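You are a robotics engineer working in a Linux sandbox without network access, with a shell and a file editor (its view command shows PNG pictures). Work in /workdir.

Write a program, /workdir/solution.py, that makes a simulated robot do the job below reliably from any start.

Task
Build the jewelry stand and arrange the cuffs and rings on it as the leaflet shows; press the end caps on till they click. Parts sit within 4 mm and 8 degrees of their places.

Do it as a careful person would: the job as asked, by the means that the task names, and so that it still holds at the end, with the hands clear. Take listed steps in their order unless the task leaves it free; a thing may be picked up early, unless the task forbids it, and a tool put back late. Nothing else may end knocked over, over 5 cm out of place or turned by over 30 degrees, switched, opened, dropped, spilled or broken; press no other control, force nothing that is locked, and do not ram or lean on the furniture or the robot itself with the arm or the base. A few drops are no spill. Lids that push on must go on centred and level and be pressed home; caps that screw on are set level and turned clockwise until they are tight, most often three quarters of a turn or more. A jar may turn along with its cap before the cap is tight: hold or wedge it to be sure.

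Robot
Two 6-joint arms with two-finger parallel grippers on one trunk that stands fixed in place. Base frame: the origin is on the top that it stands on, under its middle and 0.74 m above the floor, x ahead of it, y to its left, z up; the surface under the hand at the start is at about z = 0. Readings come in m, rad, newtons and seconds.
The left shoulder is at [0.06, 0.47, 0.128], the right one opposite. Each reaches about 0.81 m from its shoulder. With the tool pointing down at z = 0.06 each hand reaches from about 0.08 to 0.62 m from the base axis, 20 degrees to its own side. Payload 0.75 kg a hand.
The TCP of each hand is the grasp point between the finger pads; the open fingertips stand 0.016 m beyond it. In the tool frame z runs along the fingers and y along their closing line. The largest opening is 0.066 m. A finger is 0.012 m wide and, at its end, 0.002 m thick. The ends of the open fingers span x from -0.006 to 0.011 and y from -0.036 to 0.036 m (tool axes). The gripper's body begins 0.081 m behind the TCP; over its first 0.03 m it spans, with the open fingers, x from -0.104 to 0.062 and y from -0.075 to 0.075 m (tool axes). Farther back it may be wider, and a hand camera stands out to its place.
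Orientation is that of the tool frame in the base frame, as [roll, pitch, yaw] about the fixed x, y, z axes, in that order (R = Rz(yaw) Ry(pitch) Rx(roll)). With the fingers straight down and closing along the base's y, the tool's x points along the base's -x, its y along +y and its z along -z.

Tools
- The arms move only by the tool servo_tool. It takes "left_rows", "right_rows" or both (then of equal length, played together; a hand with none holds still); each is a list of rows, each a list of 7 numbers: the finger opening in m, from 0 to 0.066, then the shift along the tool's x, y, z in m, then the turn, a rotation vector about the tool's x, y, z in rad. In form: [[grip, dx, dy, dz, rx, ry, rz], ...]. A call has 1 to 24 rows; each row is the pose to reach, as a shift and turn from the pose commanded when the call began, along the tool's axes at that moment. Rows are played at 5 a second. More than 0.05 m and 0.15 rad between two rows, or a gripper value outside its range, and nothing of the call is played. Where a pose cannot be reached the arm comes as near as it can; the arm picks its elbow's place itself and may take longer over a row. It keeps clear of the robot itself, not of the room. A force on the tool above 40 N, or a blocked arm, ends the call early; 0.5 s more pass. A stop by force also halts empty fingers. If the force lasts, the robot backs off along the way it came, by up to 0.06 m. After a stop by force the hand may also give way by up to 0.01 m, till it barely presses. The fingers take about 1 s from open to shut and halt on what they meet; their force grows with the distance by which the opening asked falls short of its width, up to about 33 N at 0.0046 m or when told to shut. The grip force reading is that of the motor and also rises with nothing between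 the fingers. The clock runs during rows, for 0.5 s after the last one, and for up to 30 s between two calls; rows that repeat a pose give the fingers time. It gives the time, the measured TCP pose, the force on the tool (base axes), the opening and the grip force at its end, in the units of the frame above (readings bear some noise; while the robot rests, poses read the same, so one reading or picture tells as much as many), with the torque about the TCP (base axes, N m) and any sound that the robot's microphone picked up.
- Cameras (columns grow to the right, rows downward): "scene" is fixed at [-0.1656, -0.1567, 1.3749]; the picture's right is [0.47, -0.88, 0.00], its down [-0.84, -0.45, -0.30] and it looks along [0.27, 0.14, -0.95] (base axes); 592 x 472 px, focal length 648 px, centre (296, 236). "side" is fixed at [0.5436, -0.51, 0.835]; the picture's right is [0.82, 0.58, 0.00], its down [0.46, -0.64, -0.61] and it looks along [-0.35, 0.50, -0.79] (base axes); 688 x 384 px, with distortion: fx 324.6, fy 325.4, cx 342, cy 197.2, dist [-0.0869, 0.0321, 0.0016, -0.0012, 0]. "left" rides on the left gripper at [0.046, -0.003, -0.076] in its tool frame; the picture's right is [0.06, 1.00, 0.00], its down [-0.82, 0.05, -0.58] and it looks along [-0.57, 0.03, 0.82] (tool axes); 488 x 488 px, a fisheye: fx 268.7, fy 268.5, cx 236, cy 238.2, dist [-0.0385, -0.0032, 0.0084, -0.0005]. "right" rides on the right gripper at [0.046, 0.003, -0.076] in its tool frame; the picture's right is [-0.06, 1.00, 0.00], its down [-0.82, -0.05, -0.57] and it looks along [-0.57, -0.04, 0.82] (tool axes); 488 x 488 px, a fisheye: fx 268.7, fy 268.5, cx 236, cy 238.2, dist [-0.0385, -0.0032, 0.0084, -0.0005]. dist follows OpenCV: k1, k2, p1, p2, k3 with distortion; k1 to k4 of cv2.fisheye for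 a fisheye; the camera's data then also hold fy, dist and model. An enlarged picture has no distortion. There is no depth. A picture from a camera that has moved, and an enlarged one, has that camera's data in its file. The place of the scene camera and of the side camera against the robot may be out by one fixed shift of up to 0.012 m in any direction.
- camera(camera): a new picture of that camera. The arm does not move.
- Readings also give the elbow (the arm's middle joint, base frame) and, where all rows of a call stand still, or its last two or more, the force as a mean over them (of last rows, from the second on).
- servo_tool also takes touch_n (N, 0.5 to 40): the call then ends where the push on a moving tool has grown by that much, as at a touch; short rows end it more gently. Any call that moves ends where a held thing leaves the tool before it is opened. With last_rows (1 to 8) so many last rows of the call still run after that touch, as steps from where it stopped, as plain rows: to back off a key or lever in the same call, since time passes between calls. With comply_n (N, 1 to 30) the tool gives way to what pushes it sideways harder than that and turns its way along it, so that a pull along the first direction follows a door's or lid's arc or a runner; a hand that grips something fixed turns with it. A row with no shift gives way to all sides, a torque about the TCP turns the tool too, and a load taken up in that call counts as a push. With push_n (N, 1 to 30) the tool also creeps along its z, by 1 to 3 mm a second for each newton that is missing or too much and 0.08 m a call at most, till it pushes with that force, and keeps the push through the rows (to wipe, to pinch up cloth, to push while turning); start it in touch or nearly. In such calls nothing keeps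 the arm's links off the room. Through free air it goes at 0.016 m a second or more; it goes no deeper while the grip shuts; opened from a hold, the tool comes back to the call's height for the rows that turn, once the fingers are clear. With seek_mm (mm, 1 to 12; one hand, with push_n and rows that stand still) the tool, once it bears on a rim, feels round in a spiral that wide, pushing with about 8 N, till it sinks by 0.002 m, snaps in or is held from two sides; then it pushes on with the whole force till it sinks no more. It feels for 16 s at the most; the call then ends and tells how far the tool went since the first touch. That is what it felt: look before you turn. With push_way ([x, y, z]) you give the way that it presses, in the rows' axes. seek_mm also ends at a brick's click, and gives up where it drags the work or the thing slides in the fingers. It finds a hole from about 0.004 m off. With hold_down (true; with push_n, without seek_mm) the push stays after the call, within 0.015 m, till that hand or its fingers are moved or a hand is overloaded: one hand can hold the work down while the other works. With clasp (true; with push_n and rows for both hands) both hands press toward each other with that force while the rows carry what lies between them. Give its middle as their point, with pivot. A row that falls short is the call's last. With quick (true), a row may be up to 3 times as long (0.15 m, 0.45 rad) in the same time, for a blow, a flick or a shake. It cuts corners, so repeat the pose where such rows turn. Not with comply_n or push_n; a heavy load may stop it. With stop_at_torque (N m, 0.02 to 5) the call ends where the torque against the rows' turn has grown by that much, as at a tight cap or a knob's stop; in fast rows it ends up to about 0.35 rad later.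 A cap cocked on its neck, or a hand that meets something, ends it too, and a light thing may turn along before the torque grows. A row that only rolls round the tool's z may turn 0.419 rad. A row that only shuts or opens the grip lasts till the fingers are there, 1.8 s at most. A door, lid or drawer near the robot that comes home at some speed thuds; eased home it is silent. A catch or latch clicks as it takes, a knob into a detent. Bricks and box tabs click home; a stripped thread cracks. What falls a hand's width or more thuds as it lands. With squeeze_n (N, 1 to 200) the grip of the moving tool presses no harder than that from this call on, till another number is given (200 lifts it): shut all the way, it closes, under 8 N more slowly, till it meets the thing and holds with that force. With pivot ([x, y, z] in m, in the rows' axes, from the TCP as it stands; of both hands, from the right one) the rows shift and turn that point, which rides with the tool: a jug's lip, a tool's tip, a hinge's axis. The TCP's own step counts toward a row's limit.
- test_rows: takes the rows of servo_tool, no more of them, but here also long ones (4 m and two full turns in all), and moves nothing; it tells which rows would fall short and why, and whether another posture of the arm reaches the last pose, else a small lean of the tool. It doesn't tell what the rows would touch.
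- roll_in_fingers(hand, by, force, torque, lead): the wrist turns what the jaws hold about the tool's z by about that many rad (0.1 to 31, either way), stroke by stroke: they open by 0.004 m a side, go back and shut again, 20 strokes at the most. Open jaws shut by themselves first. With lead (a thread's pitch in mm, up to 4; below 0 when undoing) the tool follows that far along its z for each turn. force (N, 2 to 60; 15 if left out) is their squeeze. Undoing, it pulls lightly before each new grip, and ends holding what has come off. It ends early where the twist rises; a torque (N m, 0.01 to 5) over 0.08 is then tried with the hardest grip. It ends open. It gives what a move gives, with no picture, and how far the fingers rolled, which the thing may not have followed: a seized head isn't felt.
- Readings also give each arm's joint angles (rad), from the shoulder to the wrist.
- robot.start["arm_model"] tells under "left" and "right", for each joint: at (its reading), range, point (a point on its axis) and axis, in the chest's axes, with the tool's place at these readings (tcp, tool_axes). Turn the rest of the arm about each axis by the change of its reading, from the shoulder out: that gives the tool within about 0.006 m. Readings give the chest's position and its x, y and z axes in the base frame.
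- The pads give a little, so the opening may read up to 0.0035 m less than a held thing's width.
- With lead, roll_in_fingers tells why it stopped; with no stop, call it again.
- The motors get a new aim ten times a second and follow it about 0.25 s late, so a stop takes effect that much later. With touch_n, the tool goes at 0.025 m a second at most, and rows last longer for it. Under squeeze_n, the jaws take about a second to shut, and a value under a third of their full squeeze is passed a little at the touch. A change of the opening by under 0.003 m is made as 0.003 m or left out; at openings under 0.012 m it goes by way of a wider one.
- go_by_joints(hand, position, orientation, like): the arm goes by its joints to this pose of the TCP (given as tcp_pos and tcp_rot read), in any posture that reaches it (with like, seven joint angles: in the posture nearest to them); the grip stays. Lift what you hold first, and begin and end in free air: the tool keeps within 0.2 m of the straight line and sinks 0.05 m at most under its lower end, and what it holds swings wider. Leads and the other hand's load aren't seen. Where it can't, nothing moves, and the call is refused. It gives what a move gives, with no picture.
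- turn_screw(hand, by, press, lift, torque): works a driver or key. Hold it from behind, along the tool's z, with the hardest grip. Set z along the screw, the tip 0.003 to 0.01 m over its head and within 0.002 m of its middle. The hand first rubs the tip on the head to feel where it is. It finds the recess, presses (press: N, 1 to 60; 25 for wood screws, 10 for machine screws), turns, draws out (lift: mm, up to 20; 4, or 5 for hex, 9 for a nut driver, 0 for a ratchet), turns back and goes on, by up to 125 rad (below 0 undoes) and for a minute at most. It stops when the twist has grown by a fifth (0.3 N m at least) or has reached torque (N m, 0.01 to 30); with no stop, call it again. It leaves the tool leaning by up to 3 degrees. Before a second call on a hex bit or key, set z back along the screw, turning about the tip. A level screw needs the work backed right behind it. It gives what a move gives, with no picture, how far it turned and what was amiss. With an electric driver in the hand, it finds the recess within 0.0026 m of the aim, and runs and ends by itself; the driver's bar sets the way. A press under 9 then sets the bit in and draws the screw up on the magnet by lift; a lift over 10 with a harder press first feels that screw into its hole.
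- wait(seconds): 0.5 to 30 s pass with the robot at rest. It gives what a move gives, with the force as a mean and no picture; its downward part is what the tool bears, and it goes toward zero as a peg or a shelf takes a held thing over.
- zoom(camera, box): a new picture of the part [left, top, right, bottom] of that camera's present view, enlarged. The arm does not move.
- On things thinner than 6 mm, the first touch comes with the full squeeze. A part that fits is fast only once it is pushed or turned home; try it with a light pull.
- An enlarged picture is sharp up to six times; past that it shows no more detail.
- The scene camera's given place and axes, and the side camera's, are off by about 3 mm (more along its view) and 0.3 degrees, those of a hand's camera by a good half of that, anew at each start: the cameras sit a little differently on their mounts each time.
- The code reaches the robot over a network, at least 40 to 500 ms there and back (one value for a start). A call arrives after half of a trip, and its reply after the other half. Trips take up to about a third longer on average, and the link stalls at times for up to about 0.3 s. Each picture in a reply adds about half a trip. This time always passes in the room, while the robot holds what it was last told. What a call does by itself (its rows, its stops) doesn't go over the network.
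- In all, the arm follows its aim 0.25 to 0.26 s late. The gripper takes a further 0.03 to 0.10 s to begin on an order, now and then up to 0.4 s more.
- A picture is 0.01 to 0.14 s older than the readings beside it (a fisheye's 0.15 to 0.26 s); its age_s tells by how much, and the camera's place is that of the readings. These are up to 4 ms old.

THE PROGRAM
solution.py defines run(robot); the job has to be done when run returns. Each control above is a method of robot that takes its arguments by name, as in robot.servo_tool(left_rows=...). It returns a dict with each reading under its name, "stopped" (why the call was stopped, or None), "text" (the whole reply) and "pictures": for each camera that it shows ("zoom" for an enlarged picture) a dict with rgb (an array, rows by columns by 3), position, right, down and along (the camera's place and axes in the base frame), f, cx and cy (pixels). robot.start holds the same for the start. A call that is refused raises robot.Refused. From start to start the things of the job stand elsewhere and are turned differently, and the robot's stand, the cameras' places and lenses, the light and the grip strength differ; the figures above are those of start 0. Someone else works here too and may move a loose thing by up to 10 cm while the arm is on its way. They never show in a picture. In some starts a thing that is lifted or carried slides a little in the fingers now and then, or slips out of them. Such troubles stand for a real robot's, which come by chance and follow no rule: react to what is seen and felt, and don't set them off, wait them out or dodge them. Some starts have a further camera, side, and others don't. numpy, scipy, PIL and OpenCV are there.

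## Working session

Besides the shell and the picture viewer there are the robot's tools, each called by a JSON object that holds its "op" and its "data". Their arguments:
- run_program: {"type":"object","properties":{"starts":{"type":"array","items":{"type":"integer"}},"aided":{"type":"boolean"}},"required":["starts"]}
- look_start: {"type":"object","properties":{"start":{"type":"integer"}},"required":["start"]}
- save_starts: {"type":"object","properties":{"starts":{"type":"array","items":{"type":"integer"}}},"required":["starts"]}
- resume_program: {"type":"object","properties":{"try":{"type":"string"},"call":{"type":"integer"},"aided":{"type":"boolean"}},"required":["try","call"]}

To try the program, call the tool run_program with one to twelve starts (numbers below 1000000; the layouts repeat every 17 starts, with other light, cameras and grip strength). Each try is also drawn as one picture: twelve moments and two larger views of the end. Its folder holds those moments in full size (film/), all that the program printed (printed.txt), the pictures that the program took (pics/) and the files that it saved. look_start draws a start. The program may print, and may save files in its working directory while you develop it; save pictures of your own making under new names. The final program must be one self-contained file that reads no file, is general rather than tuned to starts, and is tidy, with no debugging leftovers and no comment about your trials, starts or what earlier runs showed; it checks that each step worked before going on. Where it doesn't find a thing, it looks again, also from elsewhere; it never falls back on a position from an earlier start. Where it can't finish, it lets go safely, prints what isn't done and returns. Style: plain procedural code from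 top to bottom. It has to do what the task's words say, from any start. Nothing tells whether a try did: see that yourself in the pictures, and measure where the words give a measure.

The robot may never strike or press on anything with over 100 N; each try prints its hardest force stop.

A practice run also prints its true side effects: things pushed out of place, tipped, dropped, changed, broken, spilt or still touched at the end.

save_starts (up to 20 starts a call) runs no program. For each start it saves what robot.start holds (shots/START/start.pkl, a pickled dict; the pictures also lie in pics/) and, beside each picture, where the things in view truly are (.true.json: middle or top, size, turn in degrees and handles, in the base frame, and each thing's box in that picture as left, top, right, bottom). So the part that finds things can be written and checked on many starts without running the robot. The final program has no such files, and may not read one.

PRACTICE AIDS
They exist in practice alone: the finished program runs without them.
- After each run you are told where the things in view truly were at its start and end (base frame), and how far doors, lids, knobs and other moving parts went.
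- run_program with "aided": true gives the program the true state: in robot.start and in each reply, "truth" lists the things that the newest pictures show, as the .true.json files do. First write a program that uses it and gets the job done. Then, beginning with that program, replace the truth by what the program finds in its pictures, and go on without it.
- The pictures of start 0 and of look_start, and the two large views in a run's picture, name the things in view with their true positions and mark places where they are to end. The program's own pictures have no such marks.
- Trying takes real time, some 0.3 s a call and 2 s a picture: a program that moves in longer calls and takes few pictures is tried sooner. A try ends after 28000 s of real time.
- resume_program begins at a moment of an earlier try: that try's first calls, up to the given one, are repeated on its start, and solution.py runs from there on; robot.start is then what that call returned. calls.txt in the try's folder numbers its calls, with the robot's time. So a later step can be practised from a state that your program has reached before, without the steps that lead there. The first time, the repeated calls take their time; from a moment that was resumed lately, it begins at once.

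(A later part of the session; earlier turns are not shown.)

```bash
cd /workdir && ls && wc -l src/*.py && cat src/g_job.py
```

```text
__pycache__
al.py
ba.pkl
ba.py
build.sh
cal0.py
cal1.py
cc.py
cc2.py
cc3.py
cc4.py
cm.py
col.py
cropcap.py
cs.py
ct.py
dev.py
e3.py
ed.py
ev.py
f1.py
f2.py
fg.py
fl.py
fl2.py
found.pkl
g1.py
g2.py
geo0.py
hop.py
i1.py
i2.py
i3.py
i4.py
i5.py
ih.py
ih2.py
kin0.py
lag.py
lf.py
lg.sh
lk.py
mc.py
mont.py
ob.py
ob2.py
pics
pv.py
r1.py
r10.py
r11.py
r2.py
r3.py
r4.py
r5.py
r6.py
r7.py
r8.py
r9.py
rect.py
res.sh
runs
sh.pkl
sh.py
shots
solution.py
src
src_015
src_022
src_030
st.py
start0
sv.py
t5.py
t6.py
tb.sh
tp.py
tq.py
tr.py
ts.py
v
wb.py
wb2.py
wb3.py
   201 src/a_geometry.py
   163 src/b_world.py
   383 src/c_vision.py
   208 src/d_arm.py
    46 src/e1.py
    26 src/e2.py
   218 src/e_plan.py
   219 src/f_look.py
   545 src/g_job.py
    33 src/k.py
    33 src/x1.py
    21 src/x2.py
   209 src/z_debug.py
  2305 total


# ---------------------------------------------------------------------------------------- the job

# By how much of its measured shift a part follows each of those that it goes onto (in x and y).
HEED = dict(bar=np.array([0.5, 0.5]), cap=np.array([0.5, 0.3]), cuff=np.array([0.25, 0.2]), ring=np.zeros(2))
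# A cuff is let go this far above the bar: a push on the bar would roll it, and the other cuffs with it.
CUFF_DROP = 3.5 * MM
# The left hand's views of the finished stand: the point in sight (mm), the heading and the dip of the
# line of sight (degrees), and how far ahead of the hand and aside the point is. The right hand's mirror them.
INSPECTION = [((STAND_X, 18, 72), -80, 58, 0.12, 0.05), ((STAND_X, 18, 72), -45, 25, 0.07, 0.1),
              ((STAND_X, -18, 72), -35, 22, 0.07, 0.1), ((-40, 50, 40), -50, 60, 0.16, 0.05)]
TRIES = 12


def measure(view, part, slack, blockers):
    """The best fit of a part near its noted pose; a fit that strays from it has to be clearly better."""
    T = part["pose"]
    results = [refit(view, part, T, slack, blockers)]
    if np.ptp(ground_height(apply(T, part["shape"]["points"] * 1.2))) > 0 and not part["seat"]:
        results += fits_lying(view, part, T, blockers)
    doubts = [0] + [0.03] * (len(results) - 1)
    if results[0]["weakest"] < 0.56:
        askew = refit(view, part, T, LOOSE, blockers)
        aside = moved(T, step_to(T, askew["pose"]) * [0, 0, 0, 0, 0, 1])
        aside[:3, 3] = onto_level(view, project(view, askew["pose"][:3, 3]), T[2, 3])
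        results += [refit(view, part, aside, slack, blockers), askew]
        doubts += [0.06, 0.17]
    scores = np.subtract([result["support"] for result in results], doubts)
    best = results[scores.argmax()]
    return dict(best, found=scores.max() > 0.33 and best["weakest"] > 0.17)


def is_reversed(view, part, blockers, margin):
    """Whether a view shows the part with its ends the other way round."""
    results = [refit(view, part, T, LYING, blockers) for T in (part["pose"], part["pose"] @ pose(R=OVER))]
    gains = [(result["support"] - 0.35) * result["length"] * odds(part, result["pose"]) for result in results]
    return gains[1] > margin * gains[0] > 0


def shows_ends(part, ray=Z):
    """Whether a view from above, or along some other ray, tells the part's one end from the other."""
    return "telling" in part and norm(unit(ray) @ part["pose"][:3, part["telling"]]) > 0.75


def sight(arm, part):
    """Measures a part that lies under the hand; forgets it if it isn't there."""
    view, blockers = look(arm, part), blockers_of(arm["cell"]["parts"], part)
    result = measure(view, part, LEVEL, blockers)
    if not result["found"]:
        rule_out(part)
        raise Setback(f"the {part['name']} isn't where it was")
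    part["pose"] = nearest_alike(part, result["pose"], part["pose"])
    if shows_ends(part) and shows_ends(part, (part["pose"] - view["T"])[:3, 3]) and is_reversed(view, part, blockers, 1.12):
        part.update(pose=part["pose"] @ pose(R=OVER), seat=None)
        raise Setback(f"the {part['name']} lies the other way round")
    return view


def tell_ends(cell, part):
    """Looks from the side at a part whose ends look the same from above."""
    centre, axis = part["pose"][:3, 3], part["pose"][:3, part["telling"][0]]
    options = [(abs(unit((true_tool(arm, q) @ arm["mount"])[:3, 3] - centre) @ axis) - 0.1 * strain(q), arm, q)
               for arm in cell["arms"] for q in vantages(arm, centre, 0.13)]
    if options:
        _, arm, q = max(options, key=lambda option: option[0])
        make_way(arm)
        arm["grip"] = WIDE_OPEN
        travel(arm, q)
        if is_reversed(sight(arm, part), part, blockers_of(cell["parts"], part), 1):
            part["pose"] = part["pose"] @ pose(R=OVER)


def follow(view, part, blockers):
    """Renews the pose of a part that stands level in its seat, if the view shows it well."""
    seated = nearest_alike(part, part["seat"]["pose"], part["pose"])
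    guess = moved(seated, step_to(seated, part["pose"]) * [0.5, 0.5, 0, 0, part["kind"] == "cuff", 0.5])
    result = refit(view, part, guess, LEVEL, blockers)
    if result["weakest"] > 0.4 and result["length"] > 2 * part["shape"]["radius"]:
        part["pose"] = result["pose"]


def check_colour(cell, view, part):
    """Where a close view shows that a cuff or ring was taken for another one, the two swap their records."""
    def misfit(seen, named):
        return 0 if seen["tint"] is None else norm(seen["tint"] - TINTS[named["colour"]]) ** 2

    part["tint"] = tint_of(view, part, blockers_of(cell["parts"], part))
    others = [part] + [other for other in cell["parts"] if other["kind"] == part["kind"] and not other["seat"]]
    other = min(others, key=lambda other: misfit(part, other) + misfit(other, part) - misfit(other, other))
    if other is not part and part["tint"] is not None:
        for key in ("pose", "tint", "ruled out"):
            part[key], other[key] = other[key], part[key]
        raise Setback(f"what was taken for the {part['name']} is the {other['name']}")


def take(move):
    """Comes down on a part and grips it."""
    arm, part = move["arm"], move["part"]
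    grasp = inv(part["pose"]) @ move["take"]
    height = clearing_height(part, part["pose"], move["take"])
    make_way(arm)
    arm["grip"] = min(move["width"] + MARGIN, WIDE_OPEN)
    travel(arm, joints_for(arm, raised(move["take"], height + HOVER)))
    for tolerance in (1.2 * MM, 0.8 * MM):
        view = sight(arm, part)
        T = part["pose"] @ grasp
        if gaps(arm, joints_for(arm, T), T, arm["opening"], obstacles_of(arm["cell"], part)).min() < -MM:
            raise Setback(f"as the {part['name']} lies, there is no room for the fingers")
        align(arm, raised(T, height), TIPS, tolerance, 2 * MM)
    if part["kind"] in ("cuff", "ring") and not part["seat"]:
        check_colour(arm["cell"], view, part)
    glide(arm, raised(T, 3 * MM))
    align(arm, T, TIPS, 0.9 * MM, 0.6 * MM)
    offset = step_to(np.eye(4), inv(true_tool(arm)) @ T)
    part["in hand"] = moved(np.eye(4), offset * [1, 0, 1, 0, 1, 0]) @ inv(grasp)
    set_grip(arm, 0)
    forget(part)
    if not -5 * MM < arm["opening"] - move["width"] < 3 * MM:
        raise Setback(f"the fingers missed the {part['name']}")
    arm["held"] = part


def sight_in_hand(arm, view, target):
    """Measures how the part sits in the fingers, and checks that it can go into its seat like that."""
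    part, turn, results = arm["held"], np.kron(np.eye(2), view["tool"][:3, :3]), []
    size = min(part["shape"]["radius"], 60 * MM)
    slide = min(0.25 * size / MM, 6)
    squared, slid = spread((0.7, 0.05, 0.7), (0.05, 1, 0.05)), spread((slide, 0.05, slide), (0.05, 12, 0.05))
    for slack, drop, doubt in ((squared, 0, 0), (slid, 0, 0.06), (slid, 0.27, 0.08), (slid, 0.5, 0.09),
                               (spread((3, 1, 3), 6), 0, 0.15)):
        result = fit(view, part["shape"], raised(view["tool"] @ part["in hand"], -drop * size),
                     turn @ carried(slack, part["in hand"][:3, 3] - TIPS) @ turn.T, blockers_of(arm["cell"]["parts"]))
        results.append(dict(result, score=(result["support"] + result["weakest"]) / 2 - doubt))
    best = max(results, key=lambda result: result["score"])
    if best["support"] > 0.35:
        part["in hand"] = inv(view["tool"]) @ best["pose"]
    elif target["seat"]:
        raise Setback(f"the {part['name']} isn't seen in the hand")
    if best is not results[0] and target["seat"] and not np.isfinite(move_as_held(arm, [target])["cost"]):
        raise Setback(f"the {part['name']} has slid too far in the fingers")


def aim(arm, target, near, view):
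    """Measures what the held part goes onto; gives the tool's pose that puts the one on the other."""
    part, parts, goal = arm["held"], arm["cell"]["parts"], target["pose"].copy()
    for seat in target["parents"]:
        parent = seat["part"]
        follow(view, parent, [*blockers_of(parts, parent), (part["shape"], view["tool"] @ part["in hand"])])
        shift = nearest_alike(parent, parent["pose"], seat["pose"]) @ inv(seat["pose"])
        point = np.r_[seat["pose"][:2, 3], goal[2, 3]]
        goal[:2, 3] += HEED[part["kind"]] * (apply(shift, point) - point)[:2]
    return nearest_alike(part, goal, near @ part["in hand"]) @ inv(part["in hand"])


def lower(arm, T, entry, floor=-3 * MM):
    """Lowers the tool in small steps till it is held up, or is at a height of floor; gives its height over T."""
    wanted = height = true_tool(arm)[2, 3] - T[2, 3]
    while wanted > floor:
        step = 2.5 * MM if wanted > entry - 5 * MM else np.clip(wanted - floor - 4 * MM, 2.5 * MM, 12 * MM)
        wanted, before = wanted - step, height
        glide(arm, raised(T, wanted), learn=wanted > entry + MM or floor > 0)
        height = true_tool(arm)[2, 3] - T[2, 3]
        if height > wanted + (5.5 if floor > 0 else 3.5) * MM and before - height < 0.5 * step:
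            break
    return height


def centre_on(arm, target, T, height):
    """Holds the part this far off what it rests on, and brings it right over its place; gives the new T."""
    glide(arm, raised(T, height), learn=False)
    T = aim(arm, target, T, look(arm))
    align(arm, raised(T, height), arm["held"]["in hand"][:3, 3], 0.7 * MM, 1.2 * MM)
    return T


def set_in(arm, target, T):
    """Lowers the held part into its place; where it lands on a rim, lifts it and tries a little aside."""
    part, entry = arm["held"], target["entry"]
    hangs = part["kind"] == "cuff" and target["seat"]
    foot = np.r_[target["pose"][:2, 3], apply(target["pose"], part["shape"]["points"])[:, 2].min()]
    inward = unit((arm["shoulder"] - T)[:3, 3] * [1, 1, 0]) * 0.4 * MM * (entry < 20 * MM)
    for attempt in range(14):
        if attempt % 3 == 0:
            view = look(arm)
            sight_in_hand(arm, view, target)
            T = aim(arm, target, T, view)
            align(arm, raised(T, entry + 5 * MM), apply(inv(T), foot), 1.2 * MM, 1.5 * MM)
            T = aim(arm, target, T, look(arm))
        aside = pose(inward + rot(2, 2.4 * attempt) @ Y * 0.7 * MM * np.sqrt(max(attempt - 1, 0)))
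        align(arm, raised(aside @ T, entry + 3.5 * MM), apply(inv(T), foot), 0.6 * MM, 1.5 * MM)
        height = lower(arm, aside @ T, entry, 5.5 * MM if hangs else -3 * MM)
        slack = 10 * MM if hangs else max(0.45 * entry * (entry < 20 * MM), 4 * MM)
        if height < slack or arm["clicked"] or attempt and not entry:
            break
        glide(arm, raised(T, entry + 6 * MM + HOVER * (attempt % 3 == 2)), learn=False)
    else:
        raise Setback(f"the {part['name']} doesn't go in")
    if part["kind"] in ("bar", "cuff", "ring") and target["seat"]:
        centre_on(arm, target, T, CUFF_DROP if hangs else height + 2 * MM)


def let_go(arm):
    """Opens the fingers a little and lifts them clear of the part."""
    part, tool = arm["held"], true_tool(arm)
    part.update({"pose": tool @ part["in hand"], "ruled out": []})
    arm["held"] = None
    set_grip(arm, arm["opening"] + MARGIN + MM)
    glide(arm, raised(tool, clearing_height(part, part["pose"], tool) + HOVER / 2), learn=False)


def sits_in(part, seat, across, turn=7 * DEG):
    """Whether a part is at the height of a seat, and is no farther aside and no more turned than this."""
    miss = step_to(nearest_alike(part, part["pose"], seat["pose"]), seat["pose"])
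    return (norm(miss[:2]) < across and abs(miss[2]) < 4.5 * MM
            and norm(miss[3:]) < max(turn, 3 * MM / part["shape"]["radius"]))


def leave(arm, target):
    """Lets go of the held part at its target and checks how it sits."""
    part = arm["held"]
    if target["seat"]:
        part["seat"], target["part"] = target, part
        target["clicked"] = arm["clicked"] and part["kind"] == "cap"
    let_go(arm)
    if target["seat"] and target["clicked"]:
        return
    part["pose"][2, 3] = target["pose"][2, 3]
    view = sight(arm, part)
    if not sits_in(part, target, 6 * MM):
        part["seat"] = None
    for other in arm["cell"]["parts"]:
        if other["seat"] and other is not part:
            follow(view, other, blockers_of(arm["cell"]["parts"], other))


def put(move):
    """Carries the held part to its target, sets it in and leaves it there."""
    arm, target = move["arm"], move["target"]
    travel(arm, joints_for(arm, raised(move["put"], target["entry"] + 4 * MM + HOVER)))
    arm["clicked"] = False
    try:
        set_in(arm, target, move["put"])
    except Setback:
        if not arm["clicked"]:
            raise
    leave(arm, target)


def carry(move):
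    """Takes a part, lifts it and puts it at its target."""
    arm, part = move["arm"], move["part"]
    height = clearing_height(part, part["pose"], move["take"]) + HOVER
    take(move)
    glide(arm, raised(true_tool(arm), height), learn=False)
    put(move)


def straighten(cell, part, seat):
    """Takes a cuff that hangs on the bar, and shifts and rolls it into its place without lifting it off."""
    roll = step_to(nearest_alike(part, seat["pose"], part["pose"]), part["pose"])[4]
    lean = np.clip(roll / 2, -19 * DEG, 19 * DEG)
    moves = [best_move(arm, part, grasp_costs(arm, part, rolled(part["pose"], lean - roll), 0),
                       dict(pose=rolled(seat["pose"], -lean), entry=0)) for arm in cell["arms"]]
    move = min(moves, key=lambda move: move["cost"])
    if not np.isfinite(move["cost"]):
        raise Setback(f"no way to straighten the {part['name']}")
    against = np.clip((seat["pose"] - part["pose"])[0, 3], -MM, MM) * X
    target = dict(seat, pose=pose(against) @ rolled(seat["pose"], roll - 2 * lean))
    take(move)
    T = true_tool(move["arm"])
    for height in (9 * MM, CUFF_DROP):
        T = centre_on(move["arm"], target, T, height)
    leave(move["arm"], seat)


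def push_till_click(arm):
    """Pushes straight down with the fingertips, harder and harder, and then eases off."""
    start, correction = arm["q"], np.zeros(6)
    axes, points, tool = chain(start + arm["errors"][6:12])
    give = dot(axes, np.cross(apply(tool, TIP_CORNER) - points, -Z)) / STIFFNESS
    arm["clicked"] = False
    for push in np.arange(4, 44, 2.5):
        play(arm, [at_rest(arm, start) + give * push + correction] * 2)
        correction = correction + 0.7 * (start - arm["q"]) * [1, 0.3, 0.3, 1, 1, 1]
        if arm["clicked"] or arm["force"] > 32:
            break
    play(arm, np.linspace(arm["command"], at_rest(arm, arm["q"]) + 3 * give, 5)[1:])


def press_home(cell, seat):
    """Presses a cap home with the shut fingertips on its middle, and leaves its upright standing straight."""
    cap, top, tilts, options = seat["part"], Z * 7 * MM, np.arange(10, 50, 5) * DEG, []
    for arm in cell["arms"]:
        R = rot(2, np.arctan2(*(cap["pose"] - arm["shoulder"])[1::-1, 3])) @ rot(1, -tilts) @ DOWN
        T = pose(apply(cap["pose"], top) - R @ TIP_CORNER, R)
        costs = strain(joints_for(arm, raised(T, HOVER))) + (tilts / (30 * DEG)) ** 2
        options.append((costs.min(), arm, T[costs.argmin()]))
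    _, arm, T = min(options, key=lambda option: option[0])
    make_way(arm)
    arm["grip"] = 0.0
    travel(arm, joints_for(arm, raised(T, HOVER)))
    for height, tolerance in ((8 * MM, 1.2 * MM), (4 * MM, 0.7 * MM)):
        follow(look(arm, cap), cap, blockers_of(cell["parts"], cap))
        T[:3, 3] += apply(cap["pose"], top) - apply(T, TIP_CORNER)
        align(arm, raised(T, height), TIP_CORNER, tolerance, 1.5 * MM)
    lower(arm, T, 0)
    if not seat["clicked"]:
        try:
            push_till_click(arm)
        finally:
            seat["clicked"] = arm["clicked"]
    T[:2, 3] += seat["pose"][:2, 3] - apply(cap["pose"], top)[:2]
    T[2, 3] = true_tool(arm)[2, 3] - 2.5 * MM
    goal = T.copy()
    for _ in range(5):
        glide(arm, goal, learn=False)
        miss = (apply(T, TIP_CORNER) - apply(true_tool(arm), TIP_CORNER))[:2]
        if norm(miss) < 0.8 * MM:
            break
        goal[:2, 3] += 0.6 * miss
    cap["pose"][:2, 3] = seat["pose"][:2, 3] - miss
    glide(arm, raised(T, 5 * MM), learn=False)
    arm["grip"] = 40 * MM
    glide(arm, raised(T, HOVER), learn=False)
    result = measure(look(arm, cap), cap, SEATED, blockers_of(cell["parts"], cap))
    if result["found"]:
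        cap["pose"] = result["pose"]
    if not seat["clicked"] and not (result["found"] and sits_in(cap, seat, 6 * MM)):
        cap["seat"] = None


def is_filled(seat):
    return seat["part"] is not None and seat["part"]["seat"] is seat


def is_done(seat):
    """Cuffs and caps have room to stray, and are measured; the other parts are held by their seats."""
    if not is_filled(seat):
        return False
    kind = seat["part"]["kind"]
    return kind not in ("cap", "cuff") or sits_in(seat["part"], seat, 3.3 * MM) and (kind == "cuff" or seat["clicked"])


def loose_parts(cell, name):
    return [part for part in cell["parts"] if part["name"] == name and part["pose"] is not None and not part["seat"]]


def find(cell, name):
    """The loose parts of a name; looks for them, from more and more places, if none is known."""
    if not cell["surveyed"] or not loose_parts(cell, name):
        survey(cell)
    if not loose_parts(cell, name):
        hunt(cell, lambda: loose_parts(cell, name))
    if not loose_parts(cell, name):
        for part in cell["parts"]:
            part["ruled out"] = part["ruled out"][1:]
        raise Setback(f"no {name} is in sight")
    return loose_parts(cell, name)


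def work_on(cell, seat):
    """Makes one move toward getting a step of the leaflet done."""
    if is_filled(seat) and seat["part"]["kind"] == "cap":
        return press_home(cell, seat)
    parts = [seat["part"]] if is_filled(seat) else find(cell, seat["name"])
    for part in parts:
        if not part["seat"] and sits_in(part, seat, 3 * MM):
            part["seat"], seat["part"] = seat, part
            return
        if part["kind"] == "cuff" and sits_in(part, seat, 18 * MM, 60 * DEG):
            return straighten(cell, part, seat)
        if "telling" in part and not shows_ends(part):
            tell_ends(cell, part)
    move = plan(cell, parts, seat)
    if not move:
        for part in loose_parts(cell, seat["name"]):
            rule_out(part)
        raise Setback(f"no way to take the {seat['name']}")
    carry(move)


def inspection_views(cell):
    """Views of the stand from both sides, and close-ups of the cuffs."""
    views, close_ups = [], []
    for arm in cell["arms"]:
        make_way(arm)
        mirror = [1, np.sign(SHOULDERS[arm["hand"]][1, 3]), 1]
        for point, heading, dip, ahead, aside in INSPECTION:
            ray = rot(2, heading * DEG) @ rot(1, dip * DEG) @ X
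            view = look_along(arm, np.multiply(point, mirror) * MM, ray * mirror, ahead, aside)
            if view and view["located"]:
                views.append(view)
                if point[0] == STAND_X:
                    close_ups.append(close_up(arm, view, np.multiply(point, mirror) * MM))
        park(arm)
    return views, close_ups


def measure_roll(cell, part, close_ups):
    """Finds how far a cuff has rolled round the bar."""
    blockers, trials = blockers_of(cell["parts"], part), []
    level = pose(part["pose"][:3, 3], nearest_alike(part, part["seat"]["pose"], part["pose"])[:3, :3])
    for coarse in np.array([-36, 0, 36]) * DEG:
        fits = [(view, refit(view, part, rolled(level, coarse), HANGING, blockers)["pose"]) for view in close_ups]
        for fine in np.arange(-18, 19, 2) * DEG:
            evidence = sum(edge_evidence(view, part["shape"], rolled(T, fine), blockers) for view, T in fits)
            trials.append((evidence - 0.2 * abs(coarse + fine) / DEG, coarse + fine))
    part["pose"] = rolled(part["pose"], max(trials)[1] - step_to(level, part["pose"])[4])


def inspect(cell):
    """Looks at the stand and renews the poses of its parts; forgets those that are gone."""
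    parts, (views, close_ups) = cell["parts"], inspection_views(cell)
    for seat in [seat for seat in cell["seats"][::-1] if is_filled(seat)]:
        part = seat["part"]
        results = [measure(view, part, SEATED, blockers_of(parts, part)) for view in views]
        found = [result for result in results if result["found"]]
        fixed = seat["clicked"] or any(is_filled(other) and other["part"]["pose"][2, 3] > part["pose"][2, 3]
                                       and (any(parent is seat for parent in other["parents"])
                                            or norm((other["pose"] - seat["pose"])[:2, 3]) < MM)
                                       for other in cell["seats"])
        if found:
            part["pose"] = max(found, key=lambda result: result["gain"])["pose"]
            if not fixed and not sits_in(part, seat, 6 * MM, 60 * DEG if part["kind"] == "cuff" else 7 * DEG):
                part["seat"] = None
        elif not fixed and any(result["length"] > 2 * part["shape"]["radius"] for result in results):
            forget(part)
        if part["kind"] == "cuff" and part["seat"]:
            measure_roll(cell, part, close_ups)


def recover(arm):
    """Gets a hand clear of the work, and sets down what it holds on a free spot."""
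    note(arm, arm["robot"].wait(seconds=1.5))
    if arm["held"] and arm["opening"] < 5 * MM:
        for part in arm["cell"]["parts"]:
            part["fallen"] |= part["name"] == arm["held"]["name"]
        arm["held"] = None
    if not arm["held"]:
        set_grip(arm, max(arm["grip"], arm["opening"] + MARGIN, 20 * MM))
    path = np.array([lifted(arm["q"], height) for height in true_tool(arm)[2, 3] + np.arange(1, 8) * 8 * MM])
    path = path[gaps(arm, path, true_tool(arm, path), arm["opening"], WALLS).min(1) > 0]
    if len(path) and true_tool(arm)[2, 3] < 0.18:
        drive(arm, path, learn=False)
    if arm["held"]:
        move = move_as_held(arm, resting_places(arm["cell"], arm["held"]))
        if not np.isfinite(move["cost"]):
            raise Setback(f"no place to put the {arm['held']['name']} down")
        put(move)


def let_down(arm):
    """The last resort for a held part: lowers it, over a free spot if it can, till it is held up, and lets go."""
    part = arm["held"]
    for spot in free_spots(arm["cell"], part):
        q = joints_for(arm, pose(spot + 0.12 * Z, rot(2, np.arctan2(*(spot - arm["shoulder"][:3, 3])[1::-1])) @ DOWN))
        if np.isfinite(strain(q)) and succeeds(arm["cell"], travel, arm, q):
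            break
    tool = true_tool(arm)
    lower(arm, raised(tool, -apply(tool @ part["in hand"], part["shape"]["points"])[:, 2].min()), 0)
    let_go(arm)
    forget(part)


def succeeds(cell, action, *arguments):
    """Tells whether an action went through; a picture or pose that can't be worked with is a setback too."""
    try:
        action(*arguments)
    except (Setback, cell["robot"].Refused, ValueError, cv2.error) as setback:
        print("Setback:", setback)
        cell["surveyed"] = False
        return False
    return True


def attempt(cell, action, *arguments):
    """Does a piece of work and tells whether it went through; if not, gets the hands empty and clear."""
    if succeeds(cell, action, *arguments):
        return True
    for arm in cell["arms"]:
        arm["troubles"].append(true_tool(arm))
        if not any(succeeds(cell, recover, arm) for _ in range(3)) and arm["held"]:
            succeeds(cell, let_down, arm)
    return False


def set_up(robot):
    """The record of the cell: arms, parts and seats."""
    cell = dict(robot=robot, arms=[], parts=[], seats=[], surveyed=False)
    for hand in SHOULDERS:
        arm = {"robot": robot, "cell": cell, "hand": hand, "grip": WIDE_OPEN, "held": None, "troubles": [],
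               "sag": np.zeros(6), "band": np.ones(6), "adrift": True,
               "errors": np.zeros(24), "doubt": ERRORS, "last look": np.zeros(6)}
        note(arm, robot.start)
        arm["command"] = arm["q"]
        cell["arms"].append(arm)
    place_robot(cell, np.eye(4))
    for name, T, entry, parents in STEPS:
        cell["seats"].append(dict(name=name, pose=T, entry=entry * MM, seat=True, part=None, clicked=False, tries=0,
                                  parents=[cell["seats"][k] for k in parents]))
    grasps = {name: grasps_of(kind) for name, kind in KINDS.items()}
    for name in PARTS:
        colour, kind = name.split()
        pockets = KINDS[kind].get("pockets", []) + [seat["pose"] for seat in cell["seats"] if seat["name"] == name]
        cell["parts"].append({**KINDS[kind], "name": name, "kind": kind, "colour": colour, "grasps": grasps[kind],
                              "pockets": pockets, "pose": None, "seat": None, "tint": None, "ruled out": [],
                              "fallen": False})
    return cell


def get_bearings(cell):
    """Finds the plate and the parts, and learns where the hands truly are."""
    for arm in cell["arms"]:
        go_by_joints(arm, at_rest(arm, parking(arm)))
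    locate_plate(cell)
    survey(cell)
    for arm in cell["arms"]:
        calibrate(arm)
    hunt(cell, lambda: all(part["pose"] is not None for part in cell["parts"]))


def build(cell):
    """Goes through the leaflet's steps in their order, then inspects the stand and mends what is amiss."""
    for _ in range(4):
        for seat in cell["seats"]:
            for arm in cell["arms"]:
                arm["troubles"] = []
            while not is_done(seat) and seat["tries"] < TRIES:
                seat["tries"] += 1
                attempt(cell, work_on, cell, seat)
            if not is_filled(seat):
                return
        if attempt(cell, inspect, cell) and all(is_done(seat) for seat in cell["seats"]):
            return


def run(robot):
    cell = set_up(robot)
    if any(attempt(cell, get_bearings, cell) for _ in range(3)):
        build(cell)
    for arm in cell["arms"]:
        attempt(cell, park, arm)
    undone = [seat["name"] for seat in cell["seats"] if not is_done(seat)]
    print("Not done: " + ", ".join(undone) if undone else "Done: both caps clicked, and all parts are in their places.")
```

```bash
cd /workdir && cat src/a_geometry.py src/b_world.py
```

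```text
"""Builds the jewelry stand of the leaflet and arranges the cuffs and rings on it.

Poses are 4 x 4 matrices in the plate's frame: the origin lies on the table under the middle of the
base plate, x points to the leaflet, y to the left and z up. Lengths are in metres.
"""
import cv2
import numpy as np
from numpy.linalg import inv, norm
from scipy.spatial.distance import cdist
from scipy.spatial.transform import Rotation

MM = 0.001
DEG = np.pi / 180
X, Y, Z = np.eye(3)
DOWN = np.diag([-1.0, 1.0, -1.0])
RANDOM = np.random.default_rng(0)


# ------------------------------------------------------------------------------------------ poses

def rot(axis, angle):
    """Turn about the x, y or z axis (0, 1, 2); takes arrays of angles too."""
    angle = np.asarray(angle, float)
    R = np.zeros(angle.shape + (3, 3))
    i, j = (axis + 1) % 3, (axis + 2) % 3
    R[..., axis, axis] = 1
    R[..., i, i] = R[..., j, j] = np.cos(angle)
    R[..., j, i] = np.sin(angle)
    R[..., i, j] = -np.sin(angle)
    return R


def pose(place=(0, 0, 0), R=np.eye(3)):
    place, R = np.asarray(place, float), np.asarray(R, float)
    T = np.zeros(np.broadcast_shapes(place.shape[:-1], R.shape[:-2]) + (4, 4))
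    T[..., :3, :3], T[..., :3, 3], T[..., 3, 3] = R, place, 1
    return T


def at(x, y, z, yaw=0):
    """Pose from millimetres and degrees."""
    return pose(np.array([x, y, z]) * MM, rot(2, yaw * DEG))


def apply(T, points):
    return points @ np.swapaxes(T[..., :3, :3], -1, -2) + (T[..., None, :3, 3] if T.ndim > 2 else T[:3, 3])


def moved(T, step):
    """T shifted by step[:3] and turned about its own origin by the rotation vector step[3:]."""
    step = np.asarray(step, float)
    return pose(T[..., :3, 3] + step[..., :3], Rotation.from_rotvec(step[..., 3:]).as_matrix() @ T[..., :3, :3])


def step_to(T, goal):
    """The step that moved() needs to get from T to goal."""
    return np.r_[goal[:3, 3] - T[:3, 3], Rotation.from_matrix(goal[:3, :3] @ T[:3, :3].T).as_rotvec()]


def raised(T, height):
    return pose(np.multiply.outer(height, Z)) @ T


def rolled(T, angle):
    """T turned about the y direction, along which the bar lies."""
    return moved(T, np.r_[0, 0, 0, angle * Y])


def unit(v):
    return v / (norm(v, axis=-1, keepdims=True) + 1e-15)


def dot(a, b):
    return (a * b).sum(-1)


def spread(shift, turn):
    """Covariance of a pose from standard deviations in millimetres and degrees (one or three each)."""
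    return np.diag(np.r_[np.ones(3) * shift * MM, np.ones(3) * turn * DEG] ** 2)


def carried(covariance, offset):
    """The covariance of a rigid body's pose, taken at a point that lies at an offset."""
    lever = np.eye(6)
    lever[:3, 3:] = np.cross(offset, np.eye(3))
    return lever @ covariance @ lever.T


# ----------------------------------------------------------------------------------------- shapes

def loft(rings, closed=False, pitch=2.5):
    """Solid through a series of vertex rings (mm), with points along its edges and on its faces."""
    V = np.array(list(rings) + ([rings[0]] if closed else []), float) * MM
    quads = np.stack([V[:-1], np.roll(V[:-1], -1, 1), np.roll(V[1:], -1, 1), V[1:]], 2).reshape(-1, 4, 3)
    if not closed:
        quads = np.concatenate([quads, V[:1, ::-1], V[-1:]])
    area = np.cross(quads[:, 2] - quads[:, 0], quads[:, 3] - quads[:, 1])
    quads, area = quads[norm(area, axis=1) > 1e-10], area[norm(area, axis=1) > 1e-10]
    if dot(area, quads[:, 0]).sum() < 0:
        quads, area = quads[:, ::-1], -area
    normals = unit(area)
    owners = {}
    for face, corners in enumerate(np.rint(quads * 1e7).astype(int).tolist()):
        for k in range(4):
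            owners[tuple(corners[k - 1]), tuple(corners[k])] = face, k
    edges = []
    for (a, b), (face, k) in owners.items():
        if a < b and (b, a) in owners and normals[face] @ normals[owners[b, a][0]] < 0.9999:
            start, run = quads[face, k - 1], quads[face, k] - quads[face, k - 1]
            count = max(1, round(norm(run) / (pitch * MM)))
            edges += [(start + run * (i + 0.5) / count, run / count, normals[face], normals[owners[b, a][0]])
                      for i in range(count)]
    points, along, left, right = np.swapaxes(edges, 0, 1)
    sides = np.cross(normals[:, None], np.roll(quads, -1, 1) - quads)
    planes = np.concatenate([normals[:, None], sides], 1)
    faces = RANDOM.choice(len(quads), 160, p=norm(area, axis=1) / norm(area, axis=1).sum())
    skin = (RANDOM.dirichlet(np.ones(4), 160)[..., None] * quads[faces]).sum(1)
    return dict(points=points, along=along, left=left, right=right, sharp=dot(left, right) < 0.85,
                planes=planes, offsets=dot(planes, quads[:, [0, 0, 1, 2, 3]]),
                skin=skin, skin_normals=normals[faces], radius=norm(V, axis=2).max())


def lathe(profile, axis=2, start=0, end=360, steps=36):
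    """Solid of revolution from (radius, height) pairs in mm."""
    order = [0, 1, 2] if axis == 2 else [2, 0, 1]
    angles = np.linspace(start, end, steps + 1) * DEG
    rings = [[np.array([r * np.cos(a), r * np.sin(a), h])[order] for r, h in profile] for a in angles]
    return loft(rings[:-1], True) if end - start == 360 else loft(rings)


def stack(levels):
    """Solid from rectangles (half length x, half length y, height) in mm."""
    return loft([[(x, y, z), (-x, y, z), (-x, -y, z), (x, -y, z)] for x, y, z in levels])


def fork(levels):
    """U-shaped solid from (half thickness, outer y, outer z, inner y, inner z) down one prong, in mm."""
    return loft([[(t, s * y, z), (-t, s * y, z), (-t, s * v, w), (t, s * v, w)]
                 for s, prong in ((1, levels), (-1, levels[::-1])) for t, y, z, v, w in prong])


def hidden(shape, T, points, eye):
    """Which points the shape at pose T hides from the eye."""
    rays, origin = (points - eye) @ T[:3, :3], (eye - T[:3, 3]) @ T[:3, :3]
    near = np.flatnonzero(origin @ origin - (unit(rays) @ origin) ** 2 < shape["radius"] ** 2)
    result = np.zeros(len(points), bool)
    if not len(near):
        return result
    heights = shape["planes"] @ origin - shape["offsets"]
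    facing = heights[:, 0] > 0
    rates = shape["planes"][facing] @ rays[near].T
    reach = heights[facing, :1] / np.maximum(-rates[:, 0], 1e-12)
    inside = (heights[facing, 1:, None] + reach[:, None] * rates[:, 1:] >= 0).all(1)
    result[near] = (inside & (reach < 1 - 0.5 * MM / norm(rays[near], axis=1))).any(0)
    return result


def unhidden(points, eye, blockers):
    seen = np.ones(len(points), bool)
    for shape, T in blockers:
        seen &= ~hidden(shape, T, points, eye)
    return seen


def outline(shape, T, eye, blockers=()):
    """The bits of edge that the eye sees: middles, spans and, on the silhouette, the way outward."""
    pick, outward = np.arange(len(shape["points"])), 0 * shape["points"]
    if "planes" in shape:
        rays = (eye - T[:3, 3]) @ T[:3, :3] - shape["points"]
        left, right = dot(rays, shape["left"]) > 0, dot(rays, shape["right"]) > 0
        pick, outward = pick[(left != right) | left & shape["sharp"]], shape["left"] + shape["right"]
        outward[left == right] = 0
        blockers = [(shape, T), *blockers]
    pick = pick[unhidden(apply(T, shape["points"][pick]), eye, blockers)]
    return apply(T, shape["points"][pick]), shape["along"][pick] @ T[:3, :3].T, outward[pick] @ T[:3, :3].T


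def lines(paths, pitch):
    """Edges that lie on no modelled solid, from paths of corners in mm."""
    edges = []
    for path in paths:
        for a, b in zip(np.array(path[:-1], float), np.array(path[1:], float)):
            count = max(1, round(norm(b - a) / pitch))
            edges += [(a + (b - a) * (i + 0.5) / count, (b - a) / count) for i in range(count)]
    points, along = np.swapaxes(edges, 0, 1) * MM
    return dict(points=points, along=along)


def lattice(xs, ys, zs):
    """Points in mm on a grid; each axis is given as (first, last, count)."""
    return np.stack(np.meshgrid(*(np.linspace(*span) for span in (xs, ys, zs))), -1).reshape(-1, 3) * MM


def rectangle(x, y, length, width, z):
    return [(x + i * length / 2, y + j * width / 2, z) for i, j in ((1, 1), (-1, 1), (-1, -1), (1, -1), (1, 1))]


def circle(x, y, diameter, z, steps):
    return [(x + diameter / 2 * np.cos(a), y + diameter / 2 * np.sin(a), z)
            for a in np.linspace(0, 2 * np.pi, steps + 1)]



# -------------------------------------------------------------------------------------- the world

def solid(x, y, z, size, R=np.eye(3)):
    """An obstacle in mm: a box of three half sizes, or a cylinder of radius and half length."""
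    return pose(np.array([x, y, z]) * MM, R), np.array(size) * MM


def ground_block(x, y, length, width, top):
    return solid(x, y, top / 2, (length / 2, width / 2, top / 2))


PLATE_TOP, SOCKET_FLOOR, POCKET_FLOOR, STAND_X = 29, 16, 14, 35
BLOCKS = [(0, 0, 150, 230, PLATE_TOP), (75, 227.5, 60, 125, 27), (75, -207.5, 40, 100, 27)]
GROUND = [ground_block(72.5, 0, 521, 776, 9)] + [ground_block(*block) for block in BLOCKS]
GROUND += [ground_block(x, y, 8, 12, 13) for x in (-30.5, 1.2) for y in (185.2, 305.3)]
LEAFLET = pose(np.array([129, 0, 9]) * MM, rot(1, 29 * DEG)) @ at(10, 0, 170)
SOCKETS, CONE_HOLES, RECESS = [(STAND_X, -86), (STAND_X, 86)], [(-42, -25), (-42, -80)], (-36, 60)
UPRIGHT_STORE, CONE_STORE = [(75, 190), (75, 265)], [(75, -180), (75, -235)]
FIXTURE = lines(
    [rectangle(*block) for block in BLOCKS] + [rectangle(72.5, 0, 509, 764, 9)]
    + [rectangle(x, y, 37.6, 17.6, PLATE_TOP) for x, y in SOCKETS]
    + [rectangle(x, y, 37.6, 17.6, 27) for x, y in UPRIGHT_STORE]
    + [circle(x, y, 16.2, PLATE_TOP, 16) for x, y in CONE_HOLES] + [circle(*RECESS, 52.6, PLATE_TOP, 36)], 5)
SCREENS = [(stack([(length / 2 - 1, width / 2 - 1, 9), (length / 2 - 1, width / 2 - 1, top - 0.2)]), at(x, y, 0))
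           for x, y, length, width, top in BLOCKS] + [(stack([(12, 215, -170), (12, 215, 175)]), LEAFLET)]

WALLS = [solid(465, 0, 300, (100, 900, 600)), solid(0, 742, 300, (900, 100, 600))]

ON_SIDE, ON_FACE, OVER = rot(0, np.pi / 2), rot(1, np.pi / 2), rot(0, np.pi)
HALF_TURN = np.array([np.eye(3), rot(2, np.pi)])
ROUND = rot(2, np.arange(24) * 15 * DEG)
CUFF_RADII, CUFF_WIDTH, CUFF_ARC = (28, 25.5), 15.6, 133

# Each kind of part: its shape, its hull as obstacles, the turns that leave it the same, the axis that it
# is round about, the ways it can lie (the usual one first, each with the range and step of its heading
# in degrees), the pockets that it may stand in, the axes along which a view tells its ends apart, and
# its holds (closing axis, width, height on the part, how far the tips may reach past).
KINDS = dict(
    upright=dict(shape=fork([(7.9, 17.9, 54.9, 7.2, 54.9), (7.9, 17.9, 52.7, 5, 52.7),
                             (7.9, 17.9, -53.7, 5, 22.9), (7.9, 16.7, -54.9, 5, 22.9)]),
                 hull=[solid(0, 0, 0, (8, 18, 55))], same=HALF_TURN,
                 lies=[(np.eye(3), 180, 10), (ON_FACE, 360, 6), (ON_SIDE, 360, 6), (OVER, 180, 10)],
                 pockets=[at(x, y, POCKET_FLOOR + 55, 90) for x, y in UPRIGHT_STORE], telling=[0, 2],
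                 holds=[("y", 36, 30, (8, 2)), ("y", 36, 10, (8, 2)), ("x", 16, 10, (8, 2))]),
    bar=dict(shape=lathe([(0, -92.7), (3.9, -92.7), (3.9, -76), (16, -76), (16, 76), (3.9, 76), (3.9, 92.7),
                          (0, 92.7)], axis=0),
             hull=[solid(0, 0, 0, (16, 76), ON_FACE), solid(0, 0, 0, (4, 93), ON_FACE)],
             same=np.array([R @ S for R in rot(0, np.arange(24) * 15 * DEG) for S in HALF_TURN]), round=0,
             lies=[(np.eye(3), 180, 4)], holds=[("y", 32, 0, (11, 6))]),
    cap=dict(shape=stack([(0, 0, 7), (10.7, 20.7, 7), (10.7, 20.7, -7), (8.4, 18.4, -7), (8.4, 18.4, 2), (0, 0, 2)]),
             hull=[solid(0, 0, 0, (11, 21, 7))], same=HALF_TURN,
             lies=[(np.eye(3), 180, 10), (OVER, 180, 10), (ON_FACE, 360, 12), (ON_SIDE, 360, 15)],
             telling=[2], holds=[("x", 22, 0, (4.5, 3, 1)), ("y", 42, 0, (4.5, 3, 1))]),
    cuff=dict(shape=lathe([(CUFF_RADII[k], side * CUFF_WIDTH / 2) for k, side in ((0, -1), (0, 1), (1, 1), (1, -1))],
                          axis=0, start=90 - CUFF_ARC, end=90 + CUFF_ARC, steps=38),
              hull=[solid(0, 0, 0, (28, 8), ON_FACE)], same=HALF_TURN,
              lies=[(np.eye(3), 180, 7.5), (ON_FACE, 360, 15), (OVER, 180, 7.5)], holds=[("y", 56, 0, (8, 3))]),
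    cone=dict(shape=lathe([(0, -33), (6.5, -33), (7.5, -32), (7.5, 11), (1.9, 33), (0, 33)], steps=24),
              hull=[solid(0, 0, 0, (7.5, 33))], same=ROUND, round=2, lies=[(ON_FACE, 360, 10), (np.eye(3), 1, 1)],
              pockets=[at(x, y, POCKET_FLOOR + 33) for x, y in CONE_STORE], telling=[0, 1, 2],
              holds=[("y", 15, 0, (8, 2))]),
    ring=dict(shape=lathe([(10.9, -4.5), (10.9, 4.5), (9.1, 4.5), (9.1, -4.5)]),
              hull=[solid(0, 0, 0, (11, 4.5))], same=np.r_[ROUND, ROUND @ OVER], round=2,
              lies=[(np.eye(3), 1, 1), (ON_FACE, 180, 15)], holds=[("y", 22, 0, (2.7, 1.2, -0.3))]),
    dish=dict(shape=lathe([(0, -13), (25, -13), (25, 12.3), (22, 12.3), (22, -9.5), (0, -9.5)]),
              hull=[solid(0, 0, 0, (25, 13))], same=ROUND, round=2,
              lies=[(np.eye(3), 1, 1), (OVER, 1, 1), (ON_FACE, 360, 15)], telling=[2],
              holds=[("y", 50, 4, (5, 2, 0))]))

# Each colour: a path in the plane of (red against green, yellow against blue), its width, and the
# range of its brightness against that of the mat.
COLOURS = dict(
    walnut=([(0.21, 0.14), (0.27, 0.25), (0.48, 0.66)], 0.07, (0.0, 1.6)),
    velvet=([(0.27, -0.01), (0.8, 0.05)], 0.1, (0.3, 1.6)),
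    gold=([(0.0, 0.3), (0.14, 0.62), (0.24, 0.8), (0.4, 1.35)], 0.08, (0.0, 9)),
    teal=([(-0.35, -0.17), (-1.4, -0.7)], 0.12, (0.0, 9)),
    green=([(-0.3, -0.1), (-0.29, 0.15), (-0.85, 0.2)], 0.12, (0.0, 9)),
    red=([(0.5, 0.15), (0.9, 0.45), (1.4, 0.65)], 0.13, (0.0, 9)),
    pink=([(0.14, 0.02), (0.6, 0.13)], 0.06, (0.8, 9)),
    black=([(-0.02, -0.12), (0.13, 0.16)], 0.06, (0.0, 0.65)),
    silver=([(-0.04, -0.1), (0.15, 0.22)], 0.06, (0.85, 9)))
MAT_HUE = np.float32([-0.07, -0.18])
# Hue and brightness of the upper faces of the cuffs and rings, seen from close by.
TINTS = dict(gold=(0.24, 0.8, 0.06), silver=(0.06, 0.08, 0.06), black=(0.06, 0.08, -0.35),
             teal=(-0.9, -0.4, 0.06), red=(1.1, 0.65, 0.06), green=(-0.5, 0.3, 0.06))

# The parts, the most striking ones first.
PARTS = ["velvet bar", "pink dish", "teal cuff", "green ring", "red ring", "walnut upright", "walnut upright",
         "walnut cone", "walnut cone", "gold cuff", "gold cap", "gold cap", "gold ring", "black cuff",
         "silver cuff", "silver ring"]

# The leaflet's steps in their order: the part, its place, how far above that (mm) it first meets
# something, and the earlier steps whose parts it goes onto.
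STEPS = ([("walnut upright", at(x, y, SOCKET_FLOOR + 55, 90), 13, []) for x, y in SOCKETS]
         + [("velvet bar", at(STAND_X, 0, 98, 90), 44, [0, 1])]
         + [("gold cap", at(x, y, 124, 90), 9, [k]) for k, (x, y) in enumerate(SOCKETS)]
         + [(colour + " cuff", at(STAND_X, y, 88.5, 90), 45, [2])
            for colour, y in (("gold", 54), ("silver", 18), ("black", -18), ("teal", -54))]
         + [("walnut cone", at(x, y, SOCKET_FLOOR + 33), 13, []) for x, y in CONE_HOLES]
         + [(colour + " ring", at(*CONE_HOLES[k], PLATE_TOP + z), 57.5 - z, [9 + k])
            for colour, k, z in (("gold", 0, 4.5), ("silver", 1, 4.5), ("red", 0, 13.5), ("green", 1, 13.5))]
         + [("pink dish", at(*RECESS, SOCKET_FLOOR + 13), 13, [])])


def distance(obstacle, points):
    """Signed distance of points from an obstacle."""
    T, size = obstacle
    d = np.abs((points - T[:3, 3]) @ T[:3, :3])
    if len(size) == 2:
        d = np.stack([np.hypot(d[..., 0], d[..., 1]), d[..., 2]], -1)
    d = d - size
    return norm(np.maximum(d, 0), axis=-1) + np.minimum(d.max(-1), 0)


def hull(part, T=None):
    return [((part["pose"] if T is None else T) @ place, size) for place, size in part["hull"]]


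def blockers_of(parts, but=None):
    return SCREENS + [(part["shape"], part["pose"]) for part in parts if part is not but and part["pose"] is not None]


def ground_height(points, inset=MM):
    height = np.zeros(points.shape[:-1])
    for T, size in GROUND:
        height[(np.abs(points[..., :2] - T[:2, 3]) < size[:2] - inset).all(-1)] = 2 * size[2]
    return height


def set_down(shape, T, height):
    """T shifted up or down so that the lowest point of the shape is at this height."""
    return raised(T, height - apply(T, shape["points"])[:, 2].min())


def settled(shape, T, inset):
    """T tilted and lowered as the shape would come to rest on the steps of the ground."""
    points = shape["points"][::1 + len(shape["points"]) // 800]
    tilts = np.array([(0, 0, 0, a, b, 0) for a in (0, -1, 1, -2, 2) for b in (0, -1, 1, -2, 2)], float)
    for size in (8, 8, 4, 2, 1, 0.5):
        trials = moved(T, tilts * size * DEG)
        places = apply(trials, points)
        lifts = (ground_height(places, inset) - places[..., 2]).max(1)
        T = raised(trials[lifts.argmin()], lifts.min())
    return T


def is_borne(shape, T):
    """Whether the ground bears a shape on all sides of its middle, and doesn't run through it."""
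    points = apply(T, shape["points"])
    feet = points[points[:, 2] < ground_height(points, -3 * MM) + 2.5 * MM] - T[:3, 3]
    return (len(feet) and (feet @ ROUND[:, :, 0].T).max(0).min() > -4 * MM
            and (points[:, 2] - ground_height(points, 3 * MM)).min() > -3 * MM)


def nearest_alike(part, T, wanted):
    """Of the poses in which the part looks as it does at T, the one that is turned least from wanted."""
    turns = T[:3, :3] @ part["same"]
    T = pose(T[:3, 3], turns[dot(turns, wanted[:3, :3]).sum(1).argmax()])
    if "round" in part:
        T = T @ pose(R=rot(part["round"], step_to(T, wanted)[3:] @ T[:3, part["round"]]))
    return T
```

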